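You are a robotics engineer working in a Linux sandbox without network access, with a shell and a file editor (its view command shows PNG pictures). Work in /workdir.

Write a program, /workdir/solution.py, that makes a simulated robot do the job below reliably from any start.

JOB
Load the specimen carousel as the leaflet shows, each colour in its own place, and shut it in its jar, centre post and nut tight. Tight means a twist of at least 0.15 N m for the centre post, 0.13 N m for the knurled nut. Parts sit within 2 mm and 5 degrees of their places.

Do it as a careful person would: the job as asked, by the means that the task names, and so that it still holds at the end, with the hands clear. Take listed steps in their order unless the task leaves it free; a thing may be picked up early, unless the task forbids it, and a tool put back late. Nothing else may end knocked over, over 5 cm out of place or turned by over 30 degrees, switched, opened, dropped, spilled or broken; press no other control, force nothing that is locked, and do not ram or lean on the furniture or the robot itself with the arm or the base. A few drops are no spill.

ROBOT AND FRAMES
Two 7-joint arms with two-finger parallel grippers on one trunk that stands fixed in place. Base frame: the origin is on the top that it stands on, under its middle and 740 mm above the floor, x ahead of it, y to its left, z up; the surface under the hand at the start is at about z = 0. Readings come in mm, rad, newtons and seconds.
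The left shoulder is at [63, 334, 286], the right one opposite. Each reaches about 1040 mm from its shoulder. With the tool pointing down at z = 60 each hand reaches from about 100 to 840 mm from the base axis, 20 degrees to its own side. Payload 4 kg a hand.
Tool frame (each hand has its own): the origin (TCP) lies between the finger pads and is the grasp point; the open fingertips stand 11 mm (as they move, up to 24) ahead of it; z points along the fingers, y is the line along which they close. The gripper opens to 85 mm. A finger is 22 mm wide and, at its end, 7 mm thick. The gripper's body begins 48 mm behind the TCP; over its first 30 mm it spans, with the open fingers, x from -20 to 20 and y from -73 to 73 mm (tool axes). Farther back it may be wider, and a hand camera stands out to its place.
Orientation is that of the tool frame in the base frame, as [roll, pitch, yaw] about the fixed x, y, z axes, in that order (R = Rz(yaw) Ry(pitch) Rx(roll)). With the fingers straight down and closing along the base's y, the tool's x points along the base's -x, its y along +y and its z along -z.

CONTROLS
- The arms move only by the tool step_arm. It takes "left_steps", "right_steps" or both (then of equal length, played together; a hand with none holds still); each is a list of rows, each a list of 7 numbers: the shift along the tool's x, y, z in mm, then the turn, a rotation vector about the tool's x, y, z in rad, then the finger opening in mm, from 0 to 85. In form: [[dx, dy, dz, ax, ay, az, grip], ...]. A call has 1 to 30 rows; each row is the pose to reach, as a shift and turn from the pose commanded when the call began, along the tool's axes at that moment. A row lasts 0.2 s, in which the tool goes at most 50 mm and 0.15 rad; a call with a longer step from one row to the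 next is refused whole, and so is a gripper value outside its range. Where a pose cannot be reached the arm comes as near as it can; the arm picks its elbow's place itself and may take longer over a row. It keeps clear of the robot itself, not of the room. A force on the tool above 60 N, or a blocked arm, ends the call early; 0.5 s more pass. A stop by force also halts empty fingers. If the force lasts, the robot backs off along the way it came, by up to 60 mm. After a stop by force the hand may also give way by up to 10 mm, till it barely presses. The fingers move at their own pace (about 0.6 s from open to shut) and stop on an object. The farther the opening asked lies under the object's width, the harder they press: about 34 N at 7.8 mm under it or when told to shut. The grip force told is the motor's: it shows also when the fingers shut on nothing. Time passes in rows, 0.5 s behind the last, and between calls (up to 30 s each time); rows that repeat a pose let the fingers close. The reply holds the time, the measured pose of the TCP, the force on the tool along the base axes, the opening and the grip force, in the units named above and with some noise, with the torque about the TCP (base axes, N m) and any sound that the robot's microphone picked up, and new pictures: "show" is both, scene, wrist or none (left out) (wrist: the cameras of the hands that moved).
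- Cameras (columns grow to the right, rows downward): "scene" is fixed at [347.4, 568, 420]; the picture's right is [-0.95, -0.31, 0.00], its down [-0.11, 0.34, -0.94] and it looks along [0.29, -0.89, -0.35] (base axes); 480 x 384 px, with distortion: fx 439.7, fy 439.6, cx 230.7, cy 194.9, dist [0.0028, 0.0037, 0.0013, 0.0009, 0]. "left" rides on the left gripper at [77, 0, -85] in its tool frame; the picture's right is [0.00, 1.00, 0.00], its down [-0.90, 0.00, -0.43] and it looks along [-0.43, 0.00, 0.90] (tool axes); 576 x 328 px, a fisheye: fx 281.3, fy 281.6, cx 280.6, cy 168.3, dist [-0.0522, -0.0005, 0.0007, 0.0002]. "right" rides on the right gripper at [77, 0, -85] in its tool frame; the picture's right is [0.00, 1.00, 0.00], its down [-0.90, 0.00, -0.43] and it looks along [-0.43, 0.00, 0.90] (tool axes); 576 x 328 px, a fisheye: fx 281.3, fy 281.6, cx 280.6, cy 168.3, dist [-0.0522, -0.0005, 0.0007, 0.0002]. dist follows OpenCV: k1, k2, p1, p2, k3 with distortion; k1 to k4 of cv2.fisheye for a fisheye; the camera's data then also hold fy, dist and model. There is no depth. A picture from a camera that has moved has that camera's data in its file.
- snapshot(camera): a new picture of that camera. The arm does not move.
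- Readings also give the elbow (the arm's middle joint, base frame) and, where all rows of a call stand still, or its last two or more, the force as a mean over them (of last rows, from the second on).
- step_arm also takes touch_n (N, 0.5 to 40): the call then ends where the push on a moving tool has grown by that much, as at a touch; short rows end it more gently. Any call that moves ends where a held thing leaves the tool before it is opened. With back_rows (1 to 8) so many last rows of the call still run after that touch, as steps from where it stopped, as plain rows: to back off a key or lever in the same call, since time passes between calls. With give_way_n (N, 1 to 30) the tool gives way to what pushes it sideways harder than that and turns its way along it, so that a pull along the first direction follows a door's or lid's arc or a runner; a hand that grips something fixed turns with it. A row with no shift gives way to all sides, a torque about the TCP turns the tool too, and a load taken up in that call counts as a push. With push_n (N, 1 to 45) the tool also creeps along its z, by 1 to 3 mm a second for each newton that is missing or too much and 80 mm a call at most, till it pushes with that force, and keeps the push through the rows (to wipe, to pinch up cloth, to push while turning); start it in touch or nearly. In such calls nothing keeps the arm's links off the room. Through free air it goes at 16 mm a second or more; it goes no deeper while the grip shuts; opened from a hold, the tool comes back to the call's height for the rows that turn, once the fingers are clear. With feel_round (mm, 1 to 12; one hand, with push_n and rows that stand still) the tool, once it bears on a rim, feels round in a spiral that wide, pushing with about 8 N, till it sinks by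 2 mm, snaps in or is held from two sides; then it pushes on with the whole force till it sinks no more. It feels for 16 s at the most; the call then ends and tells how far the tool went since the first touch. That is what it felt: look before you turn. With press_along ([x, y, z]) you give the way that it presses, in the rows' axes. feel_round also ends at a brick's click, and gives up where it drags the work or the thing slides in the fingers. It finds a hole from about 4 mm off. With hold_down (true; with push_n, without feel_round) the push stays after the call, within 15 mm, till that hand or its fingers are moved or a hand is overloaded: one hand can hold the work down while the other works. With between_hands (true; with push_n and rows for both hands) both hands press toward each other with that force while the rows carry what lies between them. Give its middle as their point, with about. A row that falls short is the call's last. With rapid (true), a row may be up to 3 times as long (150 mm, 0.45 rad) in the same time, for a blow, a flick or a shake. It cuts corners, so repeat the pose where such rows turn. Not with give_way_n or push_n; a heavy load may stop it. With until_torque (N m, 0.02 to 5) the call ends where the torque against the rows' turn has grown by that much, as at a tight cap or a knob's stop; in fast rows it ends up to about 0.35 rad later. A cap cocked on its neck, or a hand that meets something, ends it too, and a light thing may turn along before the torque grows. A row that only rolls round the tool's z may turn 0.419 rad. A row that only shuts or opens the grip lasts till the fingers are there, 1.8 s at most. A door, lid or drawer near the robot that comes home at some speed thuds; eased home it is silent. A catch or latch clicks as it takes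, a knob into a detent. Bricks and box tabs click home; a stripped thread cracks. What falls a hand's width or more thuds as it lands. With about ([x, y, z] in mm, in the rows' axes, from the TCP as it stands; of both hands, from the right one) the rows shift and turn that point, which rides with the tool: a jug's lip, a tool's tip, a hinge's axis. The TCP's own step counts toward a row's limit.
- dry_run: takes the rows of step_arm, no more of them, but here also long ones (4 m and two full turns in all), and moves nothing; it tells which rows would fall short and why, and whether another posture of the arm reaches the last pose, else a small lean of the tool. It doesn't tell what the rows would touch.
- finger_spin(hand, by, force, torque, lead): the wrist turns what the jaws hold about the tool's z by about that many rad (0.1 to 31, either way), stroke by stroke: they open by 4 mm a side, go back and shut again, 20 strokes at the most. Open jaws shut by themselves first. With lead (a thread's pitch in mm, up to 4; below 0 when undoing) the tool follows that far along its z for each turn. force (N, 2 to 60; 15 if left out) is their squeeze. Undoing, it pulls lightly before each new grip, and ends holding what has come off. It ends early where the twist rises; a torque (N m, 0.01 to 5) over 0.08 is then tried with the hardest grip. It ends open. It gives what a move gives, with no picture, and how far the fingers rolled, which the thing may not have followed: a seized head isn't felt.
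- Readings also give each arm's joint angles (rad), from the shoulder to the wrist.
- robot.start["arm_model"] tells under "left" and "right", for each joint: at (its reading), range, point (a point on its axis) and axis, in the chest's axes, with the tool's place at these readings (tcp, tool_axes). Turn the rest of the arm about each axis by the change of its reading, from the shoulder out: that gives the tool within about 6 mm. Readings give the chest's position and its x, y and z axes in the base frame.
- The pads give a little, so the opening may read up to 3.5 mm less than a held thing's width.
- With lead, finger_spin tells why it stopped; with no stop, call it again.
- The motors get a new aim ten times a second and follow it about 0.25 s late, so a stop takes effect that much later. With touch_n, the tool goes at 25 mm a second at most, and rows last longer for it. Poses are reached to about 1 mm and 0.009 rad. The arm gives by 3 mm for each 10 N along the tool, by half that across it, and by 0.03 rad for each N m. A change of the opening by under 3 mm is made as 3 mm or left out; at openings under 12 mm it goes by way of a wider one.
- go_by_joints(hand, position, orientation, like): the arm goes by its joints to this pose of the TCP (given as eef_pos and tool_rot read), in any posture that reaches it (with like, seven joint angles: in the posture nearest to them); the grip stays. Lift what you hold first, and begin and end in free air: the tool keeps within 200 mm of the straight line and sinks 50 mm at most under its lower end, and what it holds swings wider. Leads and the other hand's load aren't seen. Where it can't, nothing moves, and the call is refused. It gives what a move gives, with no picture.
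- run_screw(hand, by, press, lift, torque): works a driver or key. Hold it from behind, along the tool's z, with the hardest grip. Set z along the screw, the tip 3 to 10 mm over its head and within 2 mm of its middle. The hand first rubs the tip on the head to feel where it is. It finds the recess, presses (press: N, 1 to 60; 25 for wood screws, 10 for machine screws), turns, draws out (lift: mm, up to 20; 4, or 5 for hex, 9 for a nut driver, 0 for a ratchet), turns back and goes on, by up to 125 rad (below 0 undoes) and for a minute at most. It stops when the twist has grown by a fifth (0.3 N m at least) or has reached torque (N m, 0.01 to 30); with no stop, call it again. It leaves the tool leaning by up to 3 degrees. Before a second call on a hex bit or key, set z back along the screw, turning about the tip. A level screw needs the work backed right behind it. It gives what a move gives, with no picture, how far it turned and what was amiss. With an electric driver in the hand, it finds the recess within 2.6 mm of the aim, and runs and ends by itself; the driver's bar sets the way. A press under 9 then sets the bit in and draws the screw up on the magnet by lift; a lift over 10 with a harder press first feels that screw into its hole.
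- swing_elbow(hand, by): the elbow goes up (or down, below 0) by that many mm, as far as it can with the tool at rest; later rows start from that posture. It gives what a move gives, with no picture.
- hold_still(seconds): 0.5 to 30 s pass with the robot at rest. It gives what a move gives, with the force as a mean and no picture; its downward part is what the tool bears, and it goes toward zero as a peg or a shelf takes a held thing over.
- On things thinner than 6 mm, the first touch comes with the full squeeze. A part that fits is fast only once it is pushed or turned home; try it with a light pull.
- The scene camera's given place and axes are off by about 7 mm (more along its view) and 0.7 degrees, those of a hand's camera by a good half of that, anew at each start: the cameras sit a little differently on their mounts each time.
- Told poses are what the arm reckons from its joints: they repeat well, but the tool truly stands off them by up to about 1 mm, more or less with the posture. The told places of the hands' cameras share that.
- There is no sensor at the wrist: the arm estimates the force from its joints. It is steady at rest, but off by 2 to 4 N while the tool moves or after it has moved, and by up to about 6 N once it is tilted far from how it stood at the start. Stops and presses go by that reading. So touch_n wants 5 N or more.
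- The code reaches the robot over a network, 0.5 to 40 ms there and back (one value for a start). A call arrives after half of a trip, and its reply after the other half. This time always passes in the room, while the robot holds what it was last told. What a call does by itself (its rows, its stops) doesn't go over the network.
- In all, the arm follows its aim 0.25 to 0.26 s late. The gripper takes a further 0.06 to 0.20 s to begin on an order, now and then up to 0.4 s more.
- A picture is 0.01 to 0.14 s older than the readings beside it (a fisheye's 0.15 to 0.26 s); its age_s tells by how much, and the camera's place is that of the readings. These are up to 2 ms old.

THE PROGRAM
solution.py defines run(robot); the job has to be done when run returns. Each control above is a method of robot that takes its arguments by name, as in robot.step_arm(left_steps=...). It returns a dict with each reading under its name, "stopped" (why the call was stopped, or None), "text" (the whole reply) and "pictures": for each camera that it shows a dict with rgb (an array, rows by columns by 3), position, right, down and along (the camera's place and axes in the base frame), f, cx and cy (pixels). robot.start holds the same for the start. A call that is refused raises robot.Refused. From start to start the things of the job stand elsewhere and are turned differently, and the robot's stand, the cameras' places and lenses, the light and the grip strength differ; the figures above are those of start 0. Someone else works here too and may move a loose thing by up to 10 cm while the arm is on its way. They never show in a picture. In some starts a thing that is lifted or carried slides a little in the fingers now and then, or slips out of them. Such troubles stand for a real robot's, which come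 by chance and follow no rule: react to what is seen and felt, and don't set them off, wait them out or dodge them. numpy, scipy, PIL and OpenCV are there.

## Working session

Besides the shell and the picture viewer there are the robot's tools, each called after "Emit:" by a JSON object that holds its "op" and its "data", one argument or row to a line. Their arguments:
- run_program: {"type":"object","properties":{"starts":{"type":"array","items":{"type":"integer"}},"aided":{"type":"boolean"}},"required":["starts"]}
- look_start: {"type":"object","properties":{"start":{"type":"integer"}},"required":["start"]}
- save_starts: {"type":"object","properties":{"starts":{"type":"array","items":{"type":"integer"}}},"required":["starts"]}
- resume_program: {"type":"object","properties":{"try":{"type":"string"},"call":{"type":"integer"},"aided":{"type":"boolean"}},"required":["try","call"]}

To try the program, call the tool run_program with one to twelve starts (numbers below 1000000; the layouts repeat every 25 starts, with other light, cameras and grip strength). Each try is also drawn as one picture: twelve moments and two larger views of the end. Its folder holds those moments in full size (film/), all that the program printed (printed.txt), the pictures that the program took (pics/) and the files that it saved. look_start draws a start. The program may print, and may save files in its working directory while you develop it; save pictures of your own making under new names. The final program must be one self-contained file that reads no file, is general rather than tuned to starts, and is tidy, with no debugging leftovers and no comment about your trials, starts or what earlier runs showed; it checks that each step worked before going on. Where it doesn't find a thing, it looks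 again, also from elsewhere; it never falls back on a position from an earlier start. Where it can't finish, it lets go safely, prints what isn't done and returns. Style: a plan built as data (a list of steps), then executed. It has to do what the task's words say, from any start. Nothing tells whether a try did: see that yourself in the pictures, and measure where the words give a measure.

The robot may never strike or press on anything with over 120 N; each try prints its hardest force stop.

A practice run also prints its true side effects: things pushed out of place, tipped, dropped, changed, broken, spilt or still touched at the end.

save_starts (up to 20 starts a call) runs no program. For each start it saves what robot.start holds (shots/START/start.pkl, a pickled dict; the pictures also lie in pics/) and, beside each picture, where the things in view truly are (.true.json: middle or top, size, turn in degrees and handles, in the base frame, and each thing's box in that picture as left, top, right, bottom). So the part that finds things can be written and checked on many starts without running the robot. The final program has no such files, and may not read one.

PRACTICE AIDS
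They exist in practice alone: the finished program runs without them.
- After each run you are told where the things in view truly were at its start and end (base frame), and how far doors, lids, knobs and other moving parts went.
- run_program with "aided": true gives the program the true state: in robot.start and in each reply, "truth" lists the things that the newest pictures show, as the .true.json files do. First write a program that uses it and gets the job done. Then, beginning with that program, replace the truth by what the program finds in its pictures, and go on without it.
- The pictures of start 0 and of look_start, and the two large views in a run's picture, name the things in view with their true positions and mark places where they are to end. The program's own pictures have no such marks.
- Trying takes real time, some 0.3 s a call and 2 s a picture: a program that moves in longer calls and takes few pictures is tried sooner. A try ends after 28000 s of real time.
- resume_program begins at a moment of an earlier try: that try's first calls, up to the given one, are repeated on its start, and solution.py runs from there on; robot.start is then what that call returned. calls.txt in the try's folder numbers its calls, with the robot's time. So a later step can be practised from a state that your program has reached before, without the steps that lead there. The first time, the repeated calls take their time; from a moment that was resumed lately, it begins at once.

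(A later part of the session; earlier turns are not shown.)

```bash
cd /workdir && cat src/f_grasp.py src/g_hand.py
```

```text
# ---------------------------------------------------------------- ways to hold a part
#
# A "hold" is a part's pose in the tool frame. A part that has fallen over, or that lies too far off to be
# taken from straight above, is taken with the fingers tilted, put down at another tilt and taken again.

TILTS = np.radians(np.arange(-30, 61, 3))
SWINGS = np.radians(np.arange(-120, 121, 10))       # headings, counted from the arm's bearing
PAD = 11                                            # half the width of a finger
REGRIP = 20                                         # the cost of putting a part down and taking it again


def is_ready(shape, hold):
    """Whether a part that is held so can be put into its seat: the fingers are in line and end above its underside."""
    corners = moved(np.linalg.inv(hold), [(side, 0, tip_lead(shape.width)) for side in (-PAD, PAD)])
    return -hold[2, 2] > np.cos(shape.slant) and corners[:, 2].min() > -0.8


def releases(shape, hold):
    """The ways to put a held part down: the cost of what is left to do, its lean, the tilt, the height of its middle."""
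    middle, sines, cosines = moved(hold, shape.middle * UP), np.sin(TILTS), np.cos(TILTS)
    leans = np.arccos(np.clip(sines * hold[0, 2] - cosines * hold[2, 2], -1, 1))
    over_fingers = sines * middle[0] + PAD * np.abs(sines) + cosines * (tip_lead(shape.width) - middle[2]) + 1
    for index, rest in enumerate(np.radians(shape.rests)):
        height = clearance(shape, pose_of(UP, turn([0, rest, 0])))
        misses, falls = np.abs(leans - rest), np.maximum(over_fingers - height, 0)
        costs = np.where((misses < 0.17) & (falls < 5), REGRIP * (index + 1) + 10 * misses + falls + np.abs(TILTS), np.inf)
        best = costs.argmin()
        yield costs[best], rest, TILTS[best], height + falls[best]


def work_left(shape, hold):
    return 0 if is_ready(shape, hold) else min(releases(shape, hold))[0]


def headings_for(pose, bearing):
    """The headings at which the fingers close on a part's diameter."""
    if slope_of(pose) < 0.01:
        return bearing + SWINGS
    return bearing + wrapped(heading_of(pose) + np.array([0, np.pi]) - bearing)


def standing_grasps(shape, pose, bearing):
    """Groups of stances that hold a standing part alike, each with a cost and the part's width between the fingers."""
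    for tilt in TILTS:
        crossing = 17 * tilt        # tilted pads hold the part near their lower corner
        tips = shape.tips if abs(tilt) < shape.slant else shape.waist + 1.5
        spot = moved(pose, (tips + (PAD - abs(crossing)) * abs(np.sin(tilt)) + PAD * slope_of(pose)) * UP)
        point = (-crossing, 0, tip_lead(shape.width))
        stances = [stance_with(point, spot, heading, tilt) for heading in headings_for(pose, bearing)]
        yield stances, 8 * abs(tilt) + 2 * (tilt != 0), shape.width


def fallen_grasps(shape, pose, bearing):
    """The same for a fallen part. Where its diameter can't be got at, it may be taken askew from straight above."""
    middle, room = moved(pose, shape.middle * UP), clearance(shape, pose) - 1.5
    groups = headings_for(pose, bearing).reshape(1 if slope_of(pose) < 0.01 else 2, -1)
    for headings, tilt, aside in product(groups, TILTS[::2], range(-8, 9, 2)):
        askew = abs(lean_of(pose, headings[0]) - tilt)
        deepest = shape.middle - 0.8 - (PAD + abs(aside)) * askew if askew < shape.slant else 6
        depth = min((room - PAD * abs(np.sin(tilt)) - aside * np.sin(tilt)) / np.cos(tilt), deepest)
        if depth > 0:
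            point = (aside, 0, tip_lead(shape.width) - depth)
            cost = 2 * abs(tilt) + 0.1 * abs(aside) + 4 / (1 + depth)
            yield [stance_with(point, middle, heading, tilt) for heading in headings], cost, shape.width
    for heading, aside in product(bearing + np.radians(np.arange(-120, 121, 5)), range(-8, 9, 4)):
        across = polar(1, heading + np.pi / 2)
        extents = (moved(pose, part_points(shape)) - middle) @ across
        spot, width = middle + (extents.max() + extents.min()) / 2 * across, np.ptp(extents)
        yield [stance_with((aside, 0, tip_lead(width) - min(room, 6)), spot, heading, 0)], 8 + 0.04 * aside ** 2, width


# ---------------------------------------------------------------- looking, taking and putting down

LOOK_GAP = 45           # the hand looks at a part from this far off before it takes it
CAMERA_TILT = 0.445     # with this tilt the camera looks straight down
BERTH = 12              # by this much the hand passes over things
CLEAR, FAINT = 0.55, 0.35       # the merits of a sighting that is trusted at once, and at last
LOOKOUTS = [np.array([x, y]) for x in (400, 580, 760, 940) for y in (-600, -360, -120, 120)]


def lookouts(near):
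    """The place itself, and then places ever farther off."""
    return [near[:2], *sorted(LOOKOUTS, key=lambda place: np.linalg.norm(place - near[:2]))]


class Hand:
    """The working arm with its camera, and the part that it holds."""

    def __init__(self, robot, bench):
        self.arm, self.bench = Arm(robot, "right"), bench
        self.camera = Camera(robot.start["pictures"]["right"], self.arm.pose)
        self.held, self.hold, self.held_width = None, None, 0

    # -------- moving

    def points_at(self, stance, openings):
        load = [moved(self.hold, part_points(self.held.shape))] if self.held else []
        return moved(tool_pose(stance), np.concatenate([hand_points(round(opening)) for opening in openings] + load))

    def clear_height(self, stance, openings):
        """The least height of the stance at which the hand, with what it holds, passes over the things there."""
        points = self.points_at(stance, openings)
        return stance[2] + BERTH + (self.bench.level_at(points, BERTH, self.held) - points[:, 2]).max()

    def crowding(self, stance, opening, part, *further):
        """How hard the things round the part hem the hand in at the stance and above it; infinite if it can't go there."""
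        stances = [stance, raised(stance, LOOK_GAP), raised(stance, 15), *further]
        if not all(self.arm.reaches(stance) for stance in stances):
            return np.inf
        points = np.concatenate([moved(tool_pose(stance), hand_points(round(opening))) for stance in stances])
        gaps, trespass = self.bench.gaps(points, part, self.held), self.bench.trespass(points)
        if min(gaps.min(), points[:, 2].min()) < 0.3 or trespass > 40:
            return np.inf
        low_elbow = max(50 - elbow_room(self.arm.highest_elbow(stance)), 0)
        return ((np.maximum(7 - gaps, 0) ** 2).sum() + trespass + low_elbow) / 10

    def route(self, goal, openings):
        """Corners that lead to over the goal. A held part goes no higher than it has to, so that it can't fall far."""
        start = self.arm.stance
        line = [self.arm.within_reach(stance) for stance in [start, *between(start, goal, 20)]]
        heights = np.array([self.clear_height(stance, openings) for stance in line])
        heights[0], heights[-1] = max(heights[0], start[2] + (20 if self.held else 0)), max(heights[-1], goal[2])
        if self.held:
            ramp = 10 * np.arange(len(line))
            heights = np.maximum.accumulate(np.maximum.accumulate((heights - ramp)[::-1])[::-1] + ramp)
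            return [raised(stance, height - stance[2]) for stance, height in zip(line, heights)]
        return [raised(end, max(heights.max(), 85) - end[2]) for end in (start, goal)]

    def travel(self, *ending, grip=None):
        """Go over the things on the way and through the last corners; return the view from there."""
        grip = None if self.held else grip
        corners = [*self.route(ending[0], {self.arm.width, grip or self.arm.width}), *ending]
        return self.go(along(self.arm.stance, corners, 25 if self.held else 40), grip)

    def go(self, stances, grip=None):
        """Go through the stances and return the view from the last."""
        stances = [self.arm.within_reach(stance) for stance in stances]
        arrived = self.arm.sweep(stances + stances[-1:], grip, show="wrist")
        self.check_grip()
        self.arm.true_up()
        if not arrived or np.linalg.norm(self.arm.pose[:3, 3] - stances[-1][:3]) > 15:
            raise Trouble(f"the arm didn't get where it was sent ({self.arm.stopped})")
        return View(self.camera, self.arm.reply["pictures"]["right"]["rgb"], self.arm.pose, self.arm.width)

    # -------- looking

    def lookout(self, spot):
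        """The stance at which the camera looks straight down from that spot, or from as near to it as is safe."""
        stance = self.arm.within_reach(stance_with(self.camera.mount[:3, 3], spot, 0, CAMERA_TILT))
        while self.bench.trespass(self.points_at(stance, [OPEN])) > 0:
            stance = self.arm.within_reach(displaced(stance, -10 * LEAFLET_SIDE))
        return raised(stance, max(self.clear_height(stance, [SHUT, OPEN]) - stance[2], 0))

    def look_at(self, place, height):
        """Two views, side by side, from this height over the place."""
        first = self.travel(self.lookout(np.array([place[0], place[1] - height / 4, height])), grip=15)
        return [first, self.travel(self.lookout(first.eye[:3, 3] + (0, height / 2, 0)))]

    def close_sightings(self, part, place, height, examined):
        """Look at the place, and then from close by at whatever seems to be the part and wasn't examined before."""
        for merit, pose in self.bench.sightings(part, self.look_at(place, height), place, 200)[:6]:
            spot = spot_under(part.shape, pose)
            log("seems", part.name, "%.2f" % merit, spot, "%.2f" % pose[2, 2])  # dev
            if merit > 0.25 and all(np.linalg.norm((spot - other)[:2]) > 15 for other in examined):
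                examined.append(spot)
                yield from self.bench.sightings(part, self.look_at(spot, spot[2] + part.shape.top + 165), spot, 30)[:1]

    def search(self, part):
        """Look for a part, first where it was seen last. The longer that takes, the less clearly it has to show."""
        near = self.bench.base.pose[:3, 3] if part.last_seen is None else part.last_seen
        best, best_pose = 0, None
        for height, examined in ((250, part.leads[2:]), (210, [])):
            for count, place in enumerate(lookouts(near)):
                for merit, pose in self.close_sightings(part, place, height, examined):
                    log("close", "%.2f" % merit, spot_under(part.shape, pose).round(), "%.2f" % pose[2, 2])  # dev
                    if merit > best:
                        best, best_pose = merit, pose
                    if best > CLEAR:
                        break
                if best > max(CLEAR - 0.04 * count, FAINT):
                    part.pose = best_pose
                    part.leads.append(spot_under(part.shape, best_pose))
                    return
        raise DeadEnd(f"the {part.name} is nowhere to be seen")

    def find_lost(self):
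        for part in self.bench.parts:
            if part.pose is None:
                self.search(part)

    def measure(self, part, view):
        """Measure a part that rests close by; tell whether it is there."""
        pose, share = fit_resting([view], part.shape, part.pose, 6, 0.2)
        if part.kind == "plate":
            pose = pose @ pose_of(0, turn((key_hole_bearing([view], pose[:3, 3])[0] - yaw_of(pose)) * UP))
            pose, share = settle(lambda at, reach: plate_traces([view], at, reach), pose, (2, 2, 0, 0, 0, 0.05), (2, 1.5))
        match = coat_match([view], part.shape, part.paint, pose)
        log("measure", part.name, "shift", pose[:3, 3] - part.pose[:3, 3], "share %.2f paint %.2f" % (share, match))  # dev
        if share > 0.42 and match > 0.3:
            part.pose = pose
        return part.pose is pose

    def doubt(self, part):
        """Stop relying on where the part was; if that was in the rack, the rack may have been moved."""
        if part.racked:
            self.bench.follow_rack(self.look_at(self.bench.rack.pose[:3, 3], 300))
        else:
            part.lose()

    # -------- taking

    def drawbacks(self, part, stance):
        """What speaks against a grasp: that it has failed, or that the plate's key hole can't be seen and turned home."""
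        cost = REGRIP * sum(np.abs(stance - miss)[3:].max() < 0.25 for miss in part.misses)
        if part.kind == "plate":
            from_key, base = stance[3] - yaw_of(part.pose), self.bench.base.pose
            swing = wrapped(yaw_of(base) + from_key - self.arm.bearing(base[:3, 3]))
            cost += 1.5 * (1 - np.cos(from_key)) + (0.3 * abs(swing) if abs(swing) < 2.1 else REGRIP)
        return cost

    def best_grasp(self, part, limit=np.inf):
        """The stance at which the part is best taken, its width there and the opening; None if there is none."""
        bearing, options = self.arm.bearing(part.pose[:3, 3]), []
        for stances, cost, width in (standing_grasps if is_upright(part.pose) else fallen_grasps)(part.shape, part.pose, bearing):
            cost += work_left(part.shape, np.linalg.inv(tool_pose(stances[0])) @ part.pose)
            options += [(cost + 0.5 * abs(stance[3] - bearing) + self.drawbacks(part, stance) + price, (stance, width, width + spare))
                        for stance in stances for spare, price in ((12, 0), (6, 1))]

        def crowding(choice):
            grasp, _, opening = choice
            return self.crowding(grasp, opening, part, *(backed_off(grasp, gap) for gap in (15, 30, LOOK_GAP)))

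        return cheapest(options, crowding, limit)

    def make_room(self, part):
        """Move the loose part that keeps the fingers from this one; tell whether there was one."""
        loose = [other for other in self.bench.parts if other is not part and other.kind != "stub" and not other.seated]
        for other in sorted(loose, key=lambda other: distance(other.pose, part.pose) - other.shape.radius)[:2]:
            pose, other.pose = other.pose, None
            freed = self.best_grasp(part)
            other.pose = pose
            if freed and self.best_grasp(other):
                self.take(other)
                self.set_aside(shunned=part.pose[:3, 3])
                return True
        return False

    def take(self, part):
        """Look at the part from close by and grip it. If it doesn't show there, it is sought; if found there again, taken."""
        doubted = None
        for _ in range(6):
            self.find_lost()
            expected, choice = part.pose, self.best_grasp(part)
            if choice is None and self.make_room(part):
                continue
            if choice is None:
                part.lose()
                raise Trouble(f"there is no room to take the {part.name}")
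            grasp, width, opening = choice
            log("grasp", part.name, grasp, "width %.1f opening %.1f" % (width, opening))  # dev
            view = self.travel(backed_off(grasp, LOOK_GAP), grip=opening)
            if self.measure(part, view) or (doubted is not None and distance(doubted, expected) < 3):
                motion = part.pose @ np.linalg.inv(expected)
                if distance(part.pose, expected) < 4 and abs(yaw_of(motion)) < 0.25:
                    return self.grip(part, self.arm.stance_of(motion @ tool_pose(grasp)), width)
            else:
                self.doubt(part)
            doubted = expected
        raise Trouble(f"the {part.name} doesn't stay where it is seen")

    def grip(self, part, grasp, width):
        opening = self.arm.grip
        self.arm.move(backed_off(grasp, LOOK_GAP - 10), grasp, stride=5, touch_n=8)
        arrived = np.linalg.norm(self.arm.pose[:3, 3] - grasp[:3]) < 3
        if arrived:
            self.arm.jaws(SHUT)
        if not (arrived and (width - 3.5 if is_upright(part.pose) else 4) < self.arm.width < width + 2):
            part.misses.append(grasp)
            self.arm.jaws(opening)
            self.doubt(part)
            raise Trouble(f"the fingers didn't get hold of the {part.name}")
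        self.held, self.hold, self.held_width = part, np.linalg.inv(self.arm.pose) @ part.pose, self.arm.width
        self.hold[1, 3], part.leads = (np.linalg.inv(tool_pose(grasp)) @ part.pose)[1, 3], []

    def check_grip(self):
        part = self.held
        if part and (self.arm.width < self.held_width / 2 or "left the tool" in (self.arm.stopped or "")):
            part.pose, self.held = self.arm.pose @ self.hold, None
            part.lose()
            raise Trouble(f"the {part.name} slipped out of the fingers")

    def check_hold(self, view):
        """Measure how the held part sits in the fingers, and whether it has slid; tell whether it shows there."""
        shape, axes, expected = self.held.shape, view.tool[:3, :3], view.tool @ self.hold
        tracer = shape_tracer([view], shape)
        guess = best_shift([view], shape, expected, grid(3, 0.5, axes[:, 0], 0.2 * axes[:, 1]))[0]
        pose, share = settle(tracer, guess, (2, 0.5, 0, 0, 0, 0), (1.5, 1.25), axes)
        guess = best_shift([view], shape, expected, grid(6, 0.5, axes[:, 0], axes[:, 2]))[0]
        slid, slid_share = settle(tracer, guess, (2, 0.5, 2, 0, 0.1, 0), (3, 1.5, 1.25), axes)
        log("hold", self.held.name, self.hold[:3, 3], "shift", (pose - expected)[:3, 3] @ axes, "%.2f" % share, "free", (slid - expected)[:3, 3] @ axes,  # dev
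            np.degrees(Rotation.from_matrix(slid[:3, :3] @ expected[:3, :3].T).as_rotvec() @ axes), "%.2f" % slid_share)  # dev
        if slid_share > share + 0.15:
            pose, share = slid, slid_share
        if self.held.kind == "plate":
            pose = settle(lambda at, reach: plate_traces([view], at, reach), pose, (0, 0, 0, 0, 0, 0.06), (6, 3, 1.5))[0]
            log("yaw in hand %.1f" % np.degrees(yaw_of(pose @ np.linalg.inv(expected))))  # dev
        if share > 0.35:
            self.hold = np.linalg.inv(view.tool) @ pose
        return share > 0.35

    # -------- putting down

    def placing(self, pose, heading):
        """The stance at which the held part is upright at the pose. The plate's key decides the heading."""
        tilt = np.arctan2(self.hold[0, 2], -self.hold[2, 2])
        if self.held.kind == "plate":
            bearing = self.arm.bearing(pose[:3, 3])
            heading = bearing + wrapped(yaw_of(pose) - yaw_of(tool_pose([0, 0, 0, bearing, tilt]) @ self.hold))
        return stance_with(self.hold[:3, 3], pose[:3, 3], heading, tilt)

    def release_crowding(self, stance):
        return self.crowding(stance, self.held_width + 8.5, self.held, raised(stance, 30))

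    def best_heading(self, pose):
        """The heading at which the held part is best put at the pose; None if there is no room."""
        return cheapest([(0.5 * abs(swing), self.arm.bearing(pose[:3, 3]) + swing) for swing in SWINGS],
                        lambda heading: self.release_crowding(self.placing(pose, heading)))

    def lower(self, goal, entry):
        """Bring the held part down till it touches, slowly from entry mm above goal on; tell how far above goal it is."""
        aimed = displaced(goal, (self.arm.aim - self.arm.pose)[:3, 3] * (1, 1, 0))
        corners = slack_taken_up(raised(aimed, entry + 2))
        self.arm.play(along(self.arm.stance, corners, 5) + between(corners[-1], raised(aimed, -6), 2.5), touch_n=9)
        self.check_grip()
        log("lower", self.held.name, self.arm.pose[:3, 3] - goal[:3], "comp", aimed[:2] - goal[:2])  # dev
        return self.arm.pose[2, 3] - goal[2]

    def insert(self, goal, entry, highest):
        """Lower the held part to goal and, if it stops short, feel for the way in; tell whether it went in."""
        if self.lower(goal, entry) > 2.5:
            self.arm.feel_round(10)
            self.check_grip()
            log("felt", self.arm.pose[:3, 3] - goal[:3])  # dev
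        return -3 < self.arm.pose[2, 3] - goal[2] < highest

    def let_go(self):
        """Open the fingers a little and rise; return the view from there."""
        self.held = None
        self.arm.jaws(self.held_width + 8.5)
        return self.go(between(self.arm.stance, raised(self.arm.stance, LOOK_GAP), 15))

    def best_release(self, shunned):
        """The stance at which the held part is best put down to be taken again, and the lean at which it then rests."""
        part, here = self.held, self.arm.pose[:3, 3]
        middle, options = moved(self.hold, part.shape.middle * UP), []
        ways = [way for way in releases(part.shape, self.hold) if way[0] < np.inf]
        for spot in self.bench.bare_spots(part, 18) or self.bench.bare_spots(part, 3):
            bearing = self.arm.bearing(spot)
            too_far = not self.arm.reaches(np.r_[spot + (part.shape.top + 2 * LOOK_GAP) * UP, bearing, 0])
            nearness = max(part.shape.radius + 110 - np.linalg.norm(spot - shunned), 0)
            cost = np.linalg.norm(spot - here) / 50 + REGRIP * too_far + nearness / 2
            options += [(cost + price + 0.5 * abs(swing), (spot, bearing + swing, price, *way))
                        for price, *way in ways for swing in SWINGS[::2]]

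        def stance_for(choice):
            spot, heading, _, _, tilt, height = choice
            return stance_with(middle, spot + height * UP, heading, tilt)

        def hindrance(choice):
            spot, _, price, rest, _, _ = choice
            cost = self.release_crowding(stance_for(choice))
            if rest and cost < np.inf:
                trial = resting(part.shape, spot, rest, heading_of(tool_pose(stance_for(choice)) @ self.hold))
                cost += 4 * (self.best_grasp(replace(part, pose=trial, misses=[]), price - 2) is None)
            return cost

        choice = cheapest(options, hindrance)
        if choice is None:
            raise Trouble(f"there is no room to put the {part.name} down")
        return stance_for(choice), choice[3]

    def set_aside(self, shunned=np.inf):
        """Put the held part down on the bare top, well away from the shunned spot if there is one."""
        part, (stance, rest) = self.held, self.best_release(shunned)
        log("aside", part.name, stance, "rest %.2f" % rest)  # dev
        self.travel(raised(stance, 22))
        self.lower(stance, 4)
        pose = self.arm.pose @ self.hold
        part.pose, part.misses = pose_of(moved(pose, part.shape.middle * UP) * (1, 1, 0), turn(yaw_of(pose) * UP)), []
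        if rest:
            part.lose()
        self.let_go()
```

```bash
cd /workdir && cat src/h_job.py src/i_plan.py
```

```text
# ---------------------------------------------------------------- the steps of the job

PARKING = (250, 380, 330)
ELBOW_UP = (0.4, 0.0, 0.0, 1.8, 0.0, 0.9, -0.4)
SURVEY = np.array([(440, -170, 450), (520, -40, 300), (660, -360, 380), (880, -400, 320)])

# how far above its seat, or above the start of its thread, a part may first touch
ENTRY = {"plate": 35, "post": 7, "mount": 7, "collar": 9, "stub": 8, "lid": 30, "nut": 5}


@dataclass(frozen=True)
class Thread:
    pitch: float
    length: float       # from where it catches down to the seat
    tight: float        # the twist that the job asks for, in N m


class Job:
    def __init__(self, robot, parts):
        self.robot, self.bench = robot, Bench(parts)
        self.hand = Hand(robot, self.bench)
        self.arm = self.hand.arm

    @property
    def plate_is_on(self):
        return self.bench.of_kind("plate")[0].seated

    # -------- getting ready

    def park_idle_hand(self):
        idle = Arm(self.robot, "left")
        if not idle.move(np.r_[PARKING, idle.stance[3:]]):
            raise Trouble("the left hand didn't get out of the way")

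    def survey(self):
        """Find the base, calibrate the camera on it, and find every part."""
        hand, bench, middle = self.hand, self.bench, SURVEY.mean(0)
        self.arm.move(raised(self.arm.stance, 400 - self.arm.stance[2]))
        self.arm.go_by_joints(hand.lookout(SURVEY[0]), ELBOW_UP)
        views = [hand.go(between(self.arm.stance, hand.lookout(spot), 40), OPEN) for spot in SURVEY]
        centre, clarity = find_seal(views, middle, 350)
        log("seal", centre, clarity)  # dev
        if clarity < 0.3:
            centre = self.search_base(middle)
        hand.camera.grey = bench_colour(views, centre)
        close = [hand.travel(np.r_[centre[:2], 100, heading, 0], grip=OPEN) for heading in (-1.4, 0, 1.4)]
        views = [View(hand.camera, view.rgb, view.tool, view.opening) for view in views]
        centre, share = calibrate(views + close, centre)
        log("calibrated", centre, share, hand.camera.mount[:3, 3], hand.camera.grey)  # dev
        if share < 0.5:
            raise Trouble("the base's red ring doesn't show clearly")
        bench.put_base(pose_of(centre, turn(key_pin_bearing(close, centre)[0] * UP)))
        bench.spot_all(views, middle)
        bench.note_ground()
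        hand.find_lost()
        bench.put_rack()

    # -------- keeping track of the carousel

    def search_base(self, near):
        for place, height in zip([near[:2], *lookouts(near)], chain([280], repeat(450))):
            view = self.hand.travel(self.hand.lookout(np.r_[place, height]), grip=OPEN)
            centre, clarity = find_seal([view], view.eye[:3, 3], 250)
            if clarity > 0.3:
                return centre
        raise Trouble("the base is nowhere to be seen")

    def measure_carousel(self, view):
        """Measure where the base stands, with the plate if that is on it; tell whether it is there."""
        hand, bench = self.hand, self.bench
        occluders = [(part.shape, part.pose) for part in bench.parts if part.seated and part.kind != "lid"]
        if hand.held and hand.held.kind != "lid":
            occluders.append((hand.held.shape, view.tool @ hand.hold))
        on_plate = [(shape, pose) for shape, pose in occluders if shape is not SHAPES["plate"]]

        def tracer(pose, reach):
            rim = plate_traces([view], pose, reach, on_plate, PLATE_SEAT) if self.plate_is_on else []
            return seal_traces([view], pose, reach, occluders) + rim

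        expected = pose_of(bench.base.pose[:3, 3] * (1, 1, 0), bench.base.pose[:3, :3])
        pose, share = settle(tracer, expected, (3, 3, 0.5, 0, 0, 0.008 * self.plate_is_on), (6, 3, 1.5))
        log("carousel", pose[:3, 3], "%.1f" % np.degrees(yaw_of(pose)), "shift", (pose - bench.base.pose)[:3, 3], "share %.2f" % share)  # dev
        if share > 0.5:
            bench.put_base(pose)
        return share > 0.5

    def find_carousel_again(self):
        hand, bench = self.hand, self.bench
        if hand.held and hand.held.kind in ("plate", "lid"):
            hand.set_aside()
        centre = self.search_base(bench.base.pose[:3, 3])
        bench.put_base(pose_of(centre, bench.base.pose[:3, :3]))
        views = hand.look_at(centre, 260)
        centre = settle(lambda pose, reach: seal_traces(views, pose, reach), bench.base.pose, (3, 3, 0, 0, 0, 0), (4, 2))[0][:3, 3]
        bearing = key_hole_bearing(views, centre + PLATE_SEAT * UP) if self.plate_is_on else key_pin_bearing(views, centre)
        bench.put_base(pose_of(centre, turn(bearing[0] * UP)))
        bench.note_ground()
        if not self.measure_carousel(views[-1]):
            raise Trouble("the carousel can't be made out")

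    # -------- loading it

    def aim(self, part, heading):
        """Hold the part over its seat and look; return the stance at which it would sit there, or None if it can't."""
        hand, bench = self.hand, self.bench
        hover = raised(hand.placing(bench.place_of(part), heading), ENTRY[part.kind] + (20 if part.kind in ("post", "nut") else 16))
        if part.kind == "plate":
            hover = displaced(hover, polar(-20, hover[3]))      # so that the red ring shows beside it
        view = hand.travel(*slack_taken_up(hover))
        if not (hand.check_hold(view) and is_ready(part.shape, hand.hold)):
            return hand.set_aside()
        if not self.measure_carousel(view):
            return self.find_carousel_again()
        place = bench.place_of(part)
        hole = hole_near(view, place[:3, 3]) if part.kind == "stub" else None
        log("hole", None if hole is None else hole - place[:3, 3])  # dev
        return hand.placing(place if hole is None else pose_of(hole), heading)

    def bring(self, part):
        """Get the part over its seat, held straight; return the stance at which it would sit there."""
        hand = self.hand
        for _ in range(8):
            if hand.held not in (None, part):
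                hand.set_aside()
            if hand.held is None:
                hand.take(part)
            heading = hand.best_heading(self.bench.place_of(part)) if is_ready(part.shape, hand.hold) else None
            goal = hand.set_aside() if heading is None else self.aim(part, heading)
            if goal is not None:
                return goal
        raise Trouble(f"the {part.name} couldn't be brought over its place")

    def sits(self, part):
        return part.pose is not None and is_upright(part.pose) and distance(part.pose, self.bench.place_of(part)) < 2.5

    def fit(self, part):
        """Put the part into its seat on the carousel, and see that it stays there."""
        hand, bench = self.hand, self.bench
        if part.pose is None:
            hand.search(part)
        if hand.held or not self.sits(part):
            if not hand.insert(self.bring(part), ENTRY[part.kind], 4.5):
                raise Trouble(f"the {part.name} didn't go in")
            part.pose = bench.place_of(part)
            view = hand.let_go()
            part.pose, share = fit_resting([view], part.shape, part.pose, 4)
            log("left", part.name, (part.pose - bench.place_of(part))[:3, 3], "share %.2f" % share)  # dev
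            if share < 0.35 or not self.sits(part):
                part.lose()
                self.find_carousel_again()
                raise Trouble(f"the {part.name} doesn't show in its place")
        part.seated, part.pose = True, bench.place_of(part)

    def tighten(self, thread):
        """Spin what is between the fingers till it resists; tell whether it ran down its thread and is tight."""
        needed, rolled, force = 2 * np.pi * thread.length / thread.pitch, 0, 15
        for _ in range(6):
            rolled += self.arm.spin(18, force, 1.6 * thread.tight, thread.pitch)
            stop = self.arm.stopped or ""
            if "torque asked" in stop or number_after("at about", stop) > 1.15 * thread.tight:
                return rolled > 0.6 * needed
            if rolled > needed + 20:
                break
            force = 60 if stop else force
        return False

    def screw_on(self, part, thread):
        """Set the part on its thread and turn it till it is tight."""
        hand = self.hand
        if not hand.insert(raised(self.bring(part), thread.length), ENTRY[part.kind], 2.5):
            raise Trouble(f"the {part.name} didn't go onto its thread")
        if not self.tighten(thread):
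            self.unscrew(thread)
            raise Trouble(f"the {part.name} didn't run down its thread")
        DEV.twist_test(self)  # dev
        part.seated, part.pose = True, self.bench.place_of(part)
        hand.let_go()

    def unscrew(self, thread):
        for _ in range(4):
            self.arm.spin(-20, 30, 1.0, thread.pitch)
            if self.arm.width < self.hand.held_width + 2:
                return self.arm.jaws(SHUT)
        raise DeadEnd(f"the {self.hand.held.name} is stuck on its thread")

    # -------- after a mishap, and at the end

    def recover(self, afresh):
        """Get clear after a step went wrong; to begin afresh, put the part down and measure the carousel anew."""
        self.arm.move(self.arm.within_reach(raised(self.arm.stance, 30)), stride=15)
        self.hand.check_grip()
        if afresh and self.hand.held:
            self.hand.set_aside()
            self.find_carousel_again()

    def withdraw(self):
        hand = self.hand
        if hand.held and self.arm.width > hand.held_width + 2:
            hand.let_go()
        elif hand.held:
            hand.set_aside()
        hand.go(between(self.arm.stance, raised(self.arm.stance, 120), 40))
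        self.arm.jaws(OPEN)


# ---------------------------------------------------------------- the plan

# The leaflet's places, in degrees from the key pin, anticlockwise as seen from above, in its order.
MOUNTS = {"black": 60, "red": 300, "green": 180}
STUBS = {"yellow": 36, "black": 72, "orange": 108, "blue": 144, "white": 180,
         "red": 216, "teal": 252, "pink": 288, "green": 324, "purple": 0}
ATTEMPTS = 8


@dataclass
class Step:
    title: str
    action: callable
    arguments: tuple = ()


def seat_at(height, radius=0, degrees=0):
    return pose_of(polar(radius, np.radians(degrees), height))


def make_plan():
    def fitting(name, kind, paint, seat):
        return Step(f"put the {name} in its place", Job.fit, (Part(name, kind, paint, seat),))

    def screwing(name, kind, paint, seat, thread):
        return Step(f"screw the {name} tight", Job.screw_on, (Part(name, kind, paint, seat), thread))

    return [
        Step("move the left hand aside", Job.park_idle_hand),
        Step("find the parts", Job.survey),
        fitting("plate", "plate", "white", seat_at(PLATE_SEAT)),
        screwing("centre post", "post", "brass", seat_at(44), Thread(pitch=1.25, length=4.8, tight=0.15)),
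        *(fitting(f"{paint} mount", "mount", paint, seat_at(24, 34, degrees)) for paint, degrees in MOUNTS.items()),
        *(fitting(f"{paint} mount's collar", "collar", "copper", seat_at(34, 34, degrees)) for paint, degrees in MOUNTS.items()),
        *(fitting(f"{paint} stub", "stub", paint, seat_at(PLATE_TOP, 66, degrees)) for paint, degrees in STUBS.items()),
        fitting("lid", "lid", "white", seat_at(16)),
        screwing("knurled nut", "nut", "black", seat_at(82), Thread(pitch=1.0, length=7.1, tight=0.13)),
    ]


def carry_out(job, step):
    """Try the step till it works; tell whether it did."""
    for attempt in range(ATTEMPTS):
        log("=== STEP", step.title)  # dev
        try:
            if attempt:
                job.recover(afresh=attempt % 3 == 0)
            step.action(job, *step.arguments)
            return True
        except (Trouble, DeadEnd, job.robot.Refused) as trouble:
            print(f"{step.title}: {trouble}")
            log("TROUBLE", trouble)  # dev
            if isinstance(trouble, DeadEnd):
                break
    return False


def run(robot):
    robot = DEV.begin(robot)  # dev
    plan = make_plan()
    job = Job(robot, [step.arguments[0] for step in plan if step.arguments])
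    plan = DEV.choose(job, plan)  # dev
    while plan and carry_out(job, plan[0]):
        plan.pop(0)
    carry_out(job, Step("take the hand away", Job.withdraw))
    print("Not done: " + "; ".join(step.title for step in plan) if plan else "The carousel is loaded and shut in its jar.")
    DEV.end()  # dev
```

```bash
cd /workdir && cat src/d_arm.py; cat build.sh all.py
```

```text
# ---------------------------------------------------------------- the arm
#
# The fingers always close along a level line, so five numbers, a "stance", tell how the tool stands:
# x, y, z, the heading of its camera side, and the tilt of the fingers toward that heading.

UPPER_ARM, FOREARM, WRIST_TO_TCP = 421, 314, 310
NEAREST, REACH = 265, 718           # from the shoulder to the wrist, with some bend of the elbow to spare
LEAST_BEND = 0.12                   # a wrist that is straighter than this may flip over
SAG = 100                           # the elbow may sink so far below its highest place
GIVE = 0.35                         # mm that the arm gives for each newton
OPEN, SHUT = 85, 0


class Trouble(Exception):
    """A step didn't go as planned and has to be begun again."""


class DeadEnd(Exception):
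    """The job can't be finished."""


def tool_pose(stance):
    return pose_of(stance[:3], turn(stance[3] * UP) @ turn([0, -stance[4], 0]) @ np.diag([1, -1, -1]))


def stance_with(point, spot, heading, tilt):
    """The stance at which a point of the tool frame lies at the spot."""
    return np.r_[spot - moved(tool_pose([0, 0, 0, heading, tilt]), point), heading, tilt]


def displaced(stance, shift):
    return stance + np.r_[shift, 0, 0]


def raised(stance, height):
    return displaced(stance, height * UP)


def backed_off(stance, length):
    return displaced(stance, -length * tool_pose(stance)[:3, 2])


def between(start, goal, stride, swing=0.14):
    """Stances from start, which is left out, to goal."""
    change = goal - start
    count = int(max(np.linalg.norm(change[:3]) / stride, np.linalg.norm(change[3:]) / swing) + 0.999) or 1
    return [start + change * (k + 1) / count for k in range(count)]


def along(start, corners, stride, swing=0.14):
    return [stance for pair in zip([start, *corners], corners) for stance in between(*pair, stride, swing)]


def eased(start, goal):
    """Poses from start, which is left out, to goal, no farther apart than two rows may be."""
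    change = difference(goal, start)
    count = int(max(np.linalg.norm(change[:3]) / 48, np.linalg.norm(change[3:]) / 0.145)) + 1
    return [shifted(start, change * (k + 1) / count) for k in range(count)]


def slack_taken_up(stance):
    """Corners that end at stance with every joint turning the same way each time, so that its play repeats."""
    return [displaced(stance, (0, 2.5, 9)), raised(stance, 4), stance]


def elbow_room(elbow):
    """How well the upper arm clears the leaflet's top, close by on its right; the elbow counts from the shoulder."""
    return elbow[2] + max(1.25 * elbow[1], -160) + 15


def number_after(words, text):
    found = re.search(words + r" *(-?\d+\.?\d*)", text)
    return float(found[1]) if found else 0.0


class Arm:
    """One arm: what it last reported, and the pose that it was last told to take."""

    def __init__(self, robot, side):
        self.robot, self.side, self.grip = robot, side, OPEN
        self.chest = pose_of(robot.start["chest position"], np.transpose(robot.start["chest axes"]))
        self.model = {name: np.array(values, float) for name, values in robot.start["arm_model"][side].items()}
        self.shoulder = moved(self.chest, self.model["point"][1])
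        self.note(robot.start)

    def note(self, reply, aim=None):
        def reading(name):
            return np.array(reply[f"{self.side}_{name}"], float)

        self.reply, self.stopped = reply, reply["stopped"]
        self.pose = pose_of(reading("eef_pos"), Rotation.from_euler("xyz", reading("tool_rot")).as_matrix())
        self.width, self.joints = float(reading("width")), reading("joint angles")
        self.aim = self.pose if aim is None else aim

    def true_up(self):
        """In free air the tool stands where it was told to, so let the one inform the other."""
        error = difference(self.pose, self.aim)
        share = 1 if np.linalg.norm(error[:3]) > 2.5 or np.linalg.norm(error[3:]) > 0.02 else 0.25
        self.aim = shifted(self.aim, share * error)

    def stance_of(self, pose):
        about = self.bearing(pose[:3, 3]) + self.joints[6]
        heading = about + wrapped(np.arctan2(pose[0, 1], -pose[1, 1]) - about)
        return np.r_[pose[:3, 3], heading, np.arctan2(pose[2, 0], -pose[2, 2])]

    @property
    def stance(self):
        return self.stance_of(self.aim)

    def bearing(self, position):
        """The heading at which the wrist's last joint is in the middle of its range."""
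        return np.arctan2(position[1] - self.shoulder[1], position[0] - self.shoulder[0])

    def wrist(self, stance):
        return backed_off(stance, WRIST_TO_TCP)[:3] - self.shoulder

    def bend(self, stance):
        """The least angle between the forearm and the tool, wherever the elbow stands."""
        wrist = self.wrist(stance)
        return np.arccos(tool_pose(stance)[:3, 2] @ unit(wrist)) - corner_angle(np.linalg.norm(wrist), FOREARM, UPPER_ARM)

    def highest_elbow(self, stance):
        wrist = self.wrist(stance)
        rise = np.arcsin(unit(wrist)[2]) + corner_angle(np.linalg.norm(wrist), UPPER_ARM, FOREARM)
        return UPPER_ARM * polar(np.cos(rise), np.arctan2(wrist[1], wrist[0]), np.sin(rise))

    def reaches(self, stance):
        """Whether the arm can take the stance with its wrist in range and its elbow clear."""
        return (abs(stance[3] - self.bearing(stance[:3])) < 2.6 - 0.8 * abs(stance[4])
                and NEAREST < np.linalg.norm(self.wrist(stance)) <= REACH
                and self.bend(stance) >= LEAST_BEND and elbow_room(self.highest_elbow(stance)) >= 20)

    def within_reach(self, stance):
        """The stance, with less tilt if the wrist would be too straight, and shifted if it would be out of range."""
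        while self.bend(stance) < LEAST_BEND - 0.03 and abs(stance[4]) > 0.02:
            stance = np.r_[stance[:4], stance[4] - 0.02 * np.sign(stance[4])]
        wrist = self.wrist(stance)
        out, limits = np.hypot(*wrist[:2]), np.sqrt(np.maximum(np.square([NEAREST, REACH]) - wrist[2] ** 2, 0))
        outward = unit(np.r_[wrist[:2], 0])
        stance = displaced(stance, (np.clip(out, *limits) - out) * outward)
        while elbow_room(self.highest_elbow(stance)) < 15:
            stance = displaced(stance, -3 * outward)
        return stance

    def links(self, joints):
        """The tool's pose at these joint angles, a point on each joint's axis, and the axes."""
        frame, points, axes = self.chest, [], []
        for point, axis, angle in zip(self.model["point"], self.model["axis"], joints - self.model["at"]):
            points.append(moved(frame, point))
            axes.append(frame[:3, :3] @ axis)
            frame = frame @ pose_of(point, turn(angle * axis)) @ pose_of(-point)
        return frame @ pose_of(self.model["tcp"], self.model["tool_axes"].T), np.array(points), np.array(axes)

    def rows_with_elbow_up(self, stances):
        """How many of the stances the arm goes through, by the least turns of its joints, before its elbow is too low."""
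        joints = self.joints
        for count, stance in enumerate(stances):
            for _ in range(3):
                pose, points, axes = self.links(joints)
                jacobian = np.vstack([np.cross(axes, pose[:3, 3] - points).T, axes.T])
                joints = joints + np.linalg.pinv(jacobian) @ difference(tool_pose(stance), pose)
            elbow = points[3] - self.shoulder
            if self.highest_elbow(stance)[2] - elbow[2] > (SAG if elbow_room(elbow) > 50 else 12):
                return count
        return len(stances)

    def play(self, stances, grip=None, **options):
        """Go through the stances, a row each; tell whether the arm came to the end."""
        self.grip = self.grip if grip is None else grip
        corners = [self.aim, *map(tool_pose, stances)]
        way = [pose for pair in zip(corners, corners[1:]) for pose in eased(*pair)]
        for first in range(0, len(way), 30):
            poses = way[first:first + 30]
            steps = [np.linalg.inv(self.aim) @ pose for pose in poses]
            rows = [[*step[:3, 3].tolist(), *Rotation.from_matrix(step[:3, :3]).as_rotvec().tolist(), float(self.grip)]
                    for step in steps]
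            last = first + 30 >= len(way)
            asked = {name: value for name, value in options.items() if last or name != "show"}
            start = self.aim
            self.note(self.robot.step_arm(**{f"{self.side}_steps": rows}, **asked), poses[-1])
            if self.stopped:
                self.aim = self.left_at([start, *poses]) if "row's line" in self.stopped else self.pose
                return False
        return True

    def left_at(self, poses):
        """The pose on the rows' line that lies nearest to the tool."""
        line = np.concatenate([np.linspace(*pair, 20) for pair in zip(poses, poses[1:])])
        nearest = line[(np.linalg.norm(line[:, :3, 3] - self.pose[:3, 3], axis=1)
                        + 30 * np.linalg.norm(line[:, :3, :3] - self.pose[:3, :3], axis=(1, 2))).argmin()]
        return pose_of(nearest[:3, 3], Rotation.from_matrix(nearest[:3, :3]).as_matrix())

    def sweep(self, stances, grip, **options):
        """Play the stances, with a halt to raise the elbow wherever it would sink too far."""
        while (count := self.rows_with_elbow_up(stances) or 1) < len(stances):
            if not self.play(stances[:count], grip):
                return False
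            sag = self.shoulder[2] + self.highest_elbow(self.stance)[2] - self.reply[f"{self.side}_elbow"][2]
            self.note(self.robot.swing_elbow(hand=self.side, by=float(sag + 20)), self.aim)
            stances = stances[count:]
        return self.play(stances, grip, **options)

    def move(self, *corners, stride=40, **options):
        return self.play(along(self.stance, corners, stride), **options)

    def jaws(self, grip):
        self.grip = grip
        self.note(self.robot.step_arm(**{f"{self.side}_steps": [[0, 0, 0, 0, 0, 0, float(grip)]]}), self.aim)

    def feel_round(self, force):
        """Press straight down, feeling round for the way in, and then let the push off."""
        down = (-UP @ self.aim[:3, :3]).tolist()
        still = [[0, 0, 0, 0, 0, 0, float(self.grip)]] * 5
        self.note(self.robot.step_arm(**{f"{self.side}_steps": still}, push_n=force, press_along=down, feel_round=4))
        if not self.stopped:
            self.aim = shifted(self.pose, np.r_[-GIVE * force * UP, 0, 0, 0])
            self.move(self.stance_of(self.pose))

    def spin(self, by, force, torque, pitch):
        """Turn what is between the fingers along its thread; tell how far the fingers rolled."""
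        self.note(self.robot.finger_spin(hand=self.side, by=by, force=force, torque=torque, lead=pitch * np.sign(by)))
        self.grip = self.width
        return abs(number_after("fingers rolled:", self.reply["text"]))

    def go_by_joints(self, stance, posture):
        pose = tool_pose(stance)
        self.note(self.robot.go_by_joints(hand=self.side, position=pose[:3, 3].tolist(), like=list(posture),
                                          orientation=Rotation.from_matrix(pose[:3, :3]).as_euler("xyz").tolist()))


@lru_cache(maxsize=None)
def hand_points(opening):
    """Points on the fingers, the gripper's body, its camera and the wrist, in the tool frame."""
    points = []
    for block in finger_blocks(opening):
        profile = block[:len(block) // 2]
        for corner, following in zip(profile, np.roll(profile, 1, axis=0)):
            edge = np.linspace(corner, following, int(np.linalg.norm(following - corner) / 5) + 2)[1:]
            points += [edge * (share, 1, 1) for share in np.linspace(-1, 1, 5)]
    body = ((8, -48), (18, -48), (32, -70), (45, -85), (45, -130), (50, -220), (50, -WRIST_TO_TCP))
    points += [circle(radius, height, 6)[0] for radius, height in body]
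    points.append(grid(25, 6.25) + (77, 0, -68))
    return np.concatenate(points)


@lru_cache(maxsize=None)
def part_points(shape):
    """Points on a part's surface, in its own frame."""
    return np.concatenate([circle(radius, height, 4, 60)[0] for radius, bottom, top in shape.drums
                           for height in np.linspace(bottom, top, 2 + int((top - bottom) / 15))])
#!/bin/bash
# ./build.sh        -> development solution.py ; ./build.sh final -> tidy solution.py
cd /workdir
if [ "$1" = final ]; then cat src/[a-y]_*.py | grep -v '# dev$' > solution.py
else (cat src/[a-y]_*.py dev.py; echo "LAYOUTS = $(cat layouts.txt)"; cat ${1:-choose.py}) > solution.py; fi
python3 -m py_compile solution.py && python3 -m pyflakes solution.py 2>/dev/null; wc -l solution.py
VARIANT = 0
def choose(s, job, plan): return plan
```

```bash
cd /workdir && grep -n -E "spot|seems|close|TROUBLE|rack|STEP" runs/016_start503/log.txt | head -90 | cut -c1-150; cat t6.py | head -60
```

```text
1:[0] === STEP move the left hand aside
3:[14] === STEP find the parts
15:[157] spot plate 0.82 [ 321. -126.    0.]
16:[160] spot lid 0.85 [ 743. -538.    0.]
17:[162] spot black mount's collar 0.93 [ 922. -433.    0.]
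18:[162] spot red mount's collar 0.88 [ 872. -392.    0.]
19:[162] spot green mount's collar 0.82 [ 752. -257.    0.]
20:[163] spot centre post 0.78 [ 695. -269.    0.]
21:[166] spot red mount 0.91 [ 807. -410.    0.]
22:[166] spot black mount 0.83 [ 864. -481.    0.]
23:[166] spot green mount 0.79 [ 661. -443.    0.]
24:[168] spot knurled nut 0.81 [ 516. -560.    0.]
25:[172] spot orange stub 0.83 [415.  10.  12.]
26:[172] spot purple stub 0.79 [512. -99.  12.]
27:[172] spot white stub 0.77 [480. -62.  12.]
28:[172] spot pink stub 0.76 [447. -26.  12.]
29:[172] spot black stub 0.74 [ 514. -601.   12.]
30:[172] spot green stub 0.72 [484.   6.  12.]
31:[172] spot yellow stub 0.69 [ 580. -102.   12.]
32:[172] spot teal stub 0.68 [ 544. -134.   12.]
33:[172] spot blue stub 0.68 [516. -30.  12.]
34:[172] spot red stub 0.62 [548. -66.  12.]
35:[174] spot orange stub 0.82 [415.  10.  12.]
36:[174] spot purple stub 0.78 [512. -99.  12.]
37:[174] spot white stub 0.78 [480. -62.  12.]
38:[174] spot pink stub 0.76 [447. -26.  12.]
39:[174] spot green stub 0.73 [484.   6.  12.]
40:[174] spot teal stub 0.69 [ 544. -134.   12.]
41:[174] spot yellow stub 0.68 [ 580. -102.   12.]
42:[174] spot blue stub 0.68 [517. -30.  12.]
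43:[174] spot red stub 0.61 [548. -66.  12.]
46:[295] seems black stub 0.59 [ 484.84 -594.97   12.  ] 1.00
49:[358] close 0.61 [ 489. -613.   -0.] -0.12
50:[358] rack (497.9708557128906, -45.90801239013672) (49.395660400390625, 193.58700561523438) 41.807193756103516
51:[358] === STEP put the plate in its place
70:[516] === STEP screw the centre post tight
87:[1612] === STEP put the black mount in its place
115:[1745] === STEP put the red mount in its place
124:[1784] seems red mount 0.96 [ 832.2  -315.74    0.  ] 1.00
127:[1813] close 0.75 [ 831. -316.    0.] 1.00
135:[1836] TROUBLE the red mount slipped out of the fingers
136:[1836] === STEP put the red mount in its place
140:[1859] seems red mount 0.90 [ 833.13 -315.55    0.  ] 1.00
143:[1883] close 0.71 [ 832. -316.    0.] 1.00
169:[1982] === STEP put the green mount in its place
184:[2039] === STEP put the black mount's collar in its place
210:[2163] === STEP put the red mount's collar in its place
236:[2290] === STEP put the green mount's collar in its place
251:[2365] === STEP put the yellow stub in its place
266:[2440] === STEP put the black stub in its place
272:[2476] seems black stub 0.48 [ 483.12 -612.85    0.01] -0.12
275:[2509] close 0.44 [ 476. -614.   12.] 1.00
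276:[2509] seems black stub 0.45 [ 485.26 -610.83   -0.03] -0.13
277:[2509] seems black stub 0.45 [ 482.71 -611.8    -0.01] 0.68
278:[2509] seems black stub 0.42 [ 481.73 -609.91   12.  ] 1.00
279:[2509] seems black stub 0.41 [ 472.84 -595.53   12.  ] 1.00
282:[2525] close 0.66 [ 471. -598.    0.] 0.69
297:[2564] TROUBLE the fingers didn't get hold of the black stub
298:[2564] === STEP put the black stub in its place
302:[2588] seems black stub 0.60 [ 464.53 -586.38   -0.04] 0.68
305:[2616] close 0.82 [ 466. -589.    0.] 0.68
314:[2644] TROUBLE the fingers didn't get hold of the black stub
315:[2644] === STEP put the black stub in its place
319:[2668] seems black stub 0.43 [ 456.47 -548.8     0.01] -0.12
322:[2698] close 0.29 [ 456. -550.    0.] 0.68
323:[2698] seems black stub 0.40 [ 456.58 -548.72    0.  ] -0.12
324:[2698] seems black stub 0.35 [ 577.16 -413.01   30.1 ] -0.13
327:[2715] close 0.27 [ 581. -417.   30.] 0.68
328:[2715] seems black stub 0.34 [ 395.46 -477.58    0.01] -0.12
331:[2732] close 0.31 [ 389. -470.   -0.] 0.68
332:[2732] seems black stub 0.32 [ 528.55 -414.41   30.16] -0.12
335:[2748] close 0.30 [ 506. -392.   30.] -0.14
336:[2748] seems black stub 0.32 [ 495.78 -423.11    0.02] 0.68
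339:[2766] close 0.22 [ 500. -419.   -0.] -0.12
342:[2788] seems black stub 0.35 [ 574.26 -415.64   30.13] -0.13
343:[2788] seems black stub 0.34 [ 364.71 -441.55    0.01] -0.12
346:[2816] close 0.56 [ 367. -444.    0.] 0.69
354:[2869] seems black stub 0.35 [ 556.85 -352.35   30.15] -1.00
357:[2901] close 0.25 [ 554. -351.   30.] -1.00
358:[2901] seems black stub 0.31 [ 484.07 -368.37   30.17] -0.12
361:[2919] close 0.30 [ 480. -373.   30.] 0.68
362:[2919] seems black stub 0.30 [ 483.85 -369.71   30.13] -0.13
363:[2919] seems black stub 0.30 [ 482.18 -314.62   30.17] -0.12
366:[2936] close 0.33 [ 478. -312.   30.] -0.11
367:[2936] seems black stub 0.29 [ 555.86 -413.43   30.09] 0.67
370:[2960] close 0.29 [ 540. -436.   -0.] -0.13
371:[2960] seems black stub 0.26 [ 545.29 -409.2    30.15] -1.00
374:[2988] seems black stub 0.47 [ 536.37 -158.86   11.99] -0.12
377:[3015] close 0.35 [ 539. -148.   12.] -0.14
378:[3015] seems black stub 0.44 [ 534.59 -160.65   12.01] -0.12
from tlib import *
def rebuild(r,n):
    m=r.meta[n]; plan=make_plan(); parts=[s.arguments[0] for s in plan if s.arguments]; b=Bench(parts)
    for p in parts: k,pa,pose,seat=m['parts'][p.name]; p.pose=pose; p.seated=seat is not None
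    b.base.pose,b.rack.pose=m['base'],m['rack']; b.ground=ConvexHull(m['ground'])
    class R: start=pickle.load(open('shots/%d/start.pkl'%(int(r.d.split('start')[-1])%25),'rb'))
    h=Hand(R,b); return b,h,{p.name:p for p in parts}
if __name__=='__main__':
    r6,r7=Run('015_start6'),Run('015_start7')
    print([n for n in r6.pics if 50<n<70],[n for n in r7.pics if n<90])
```

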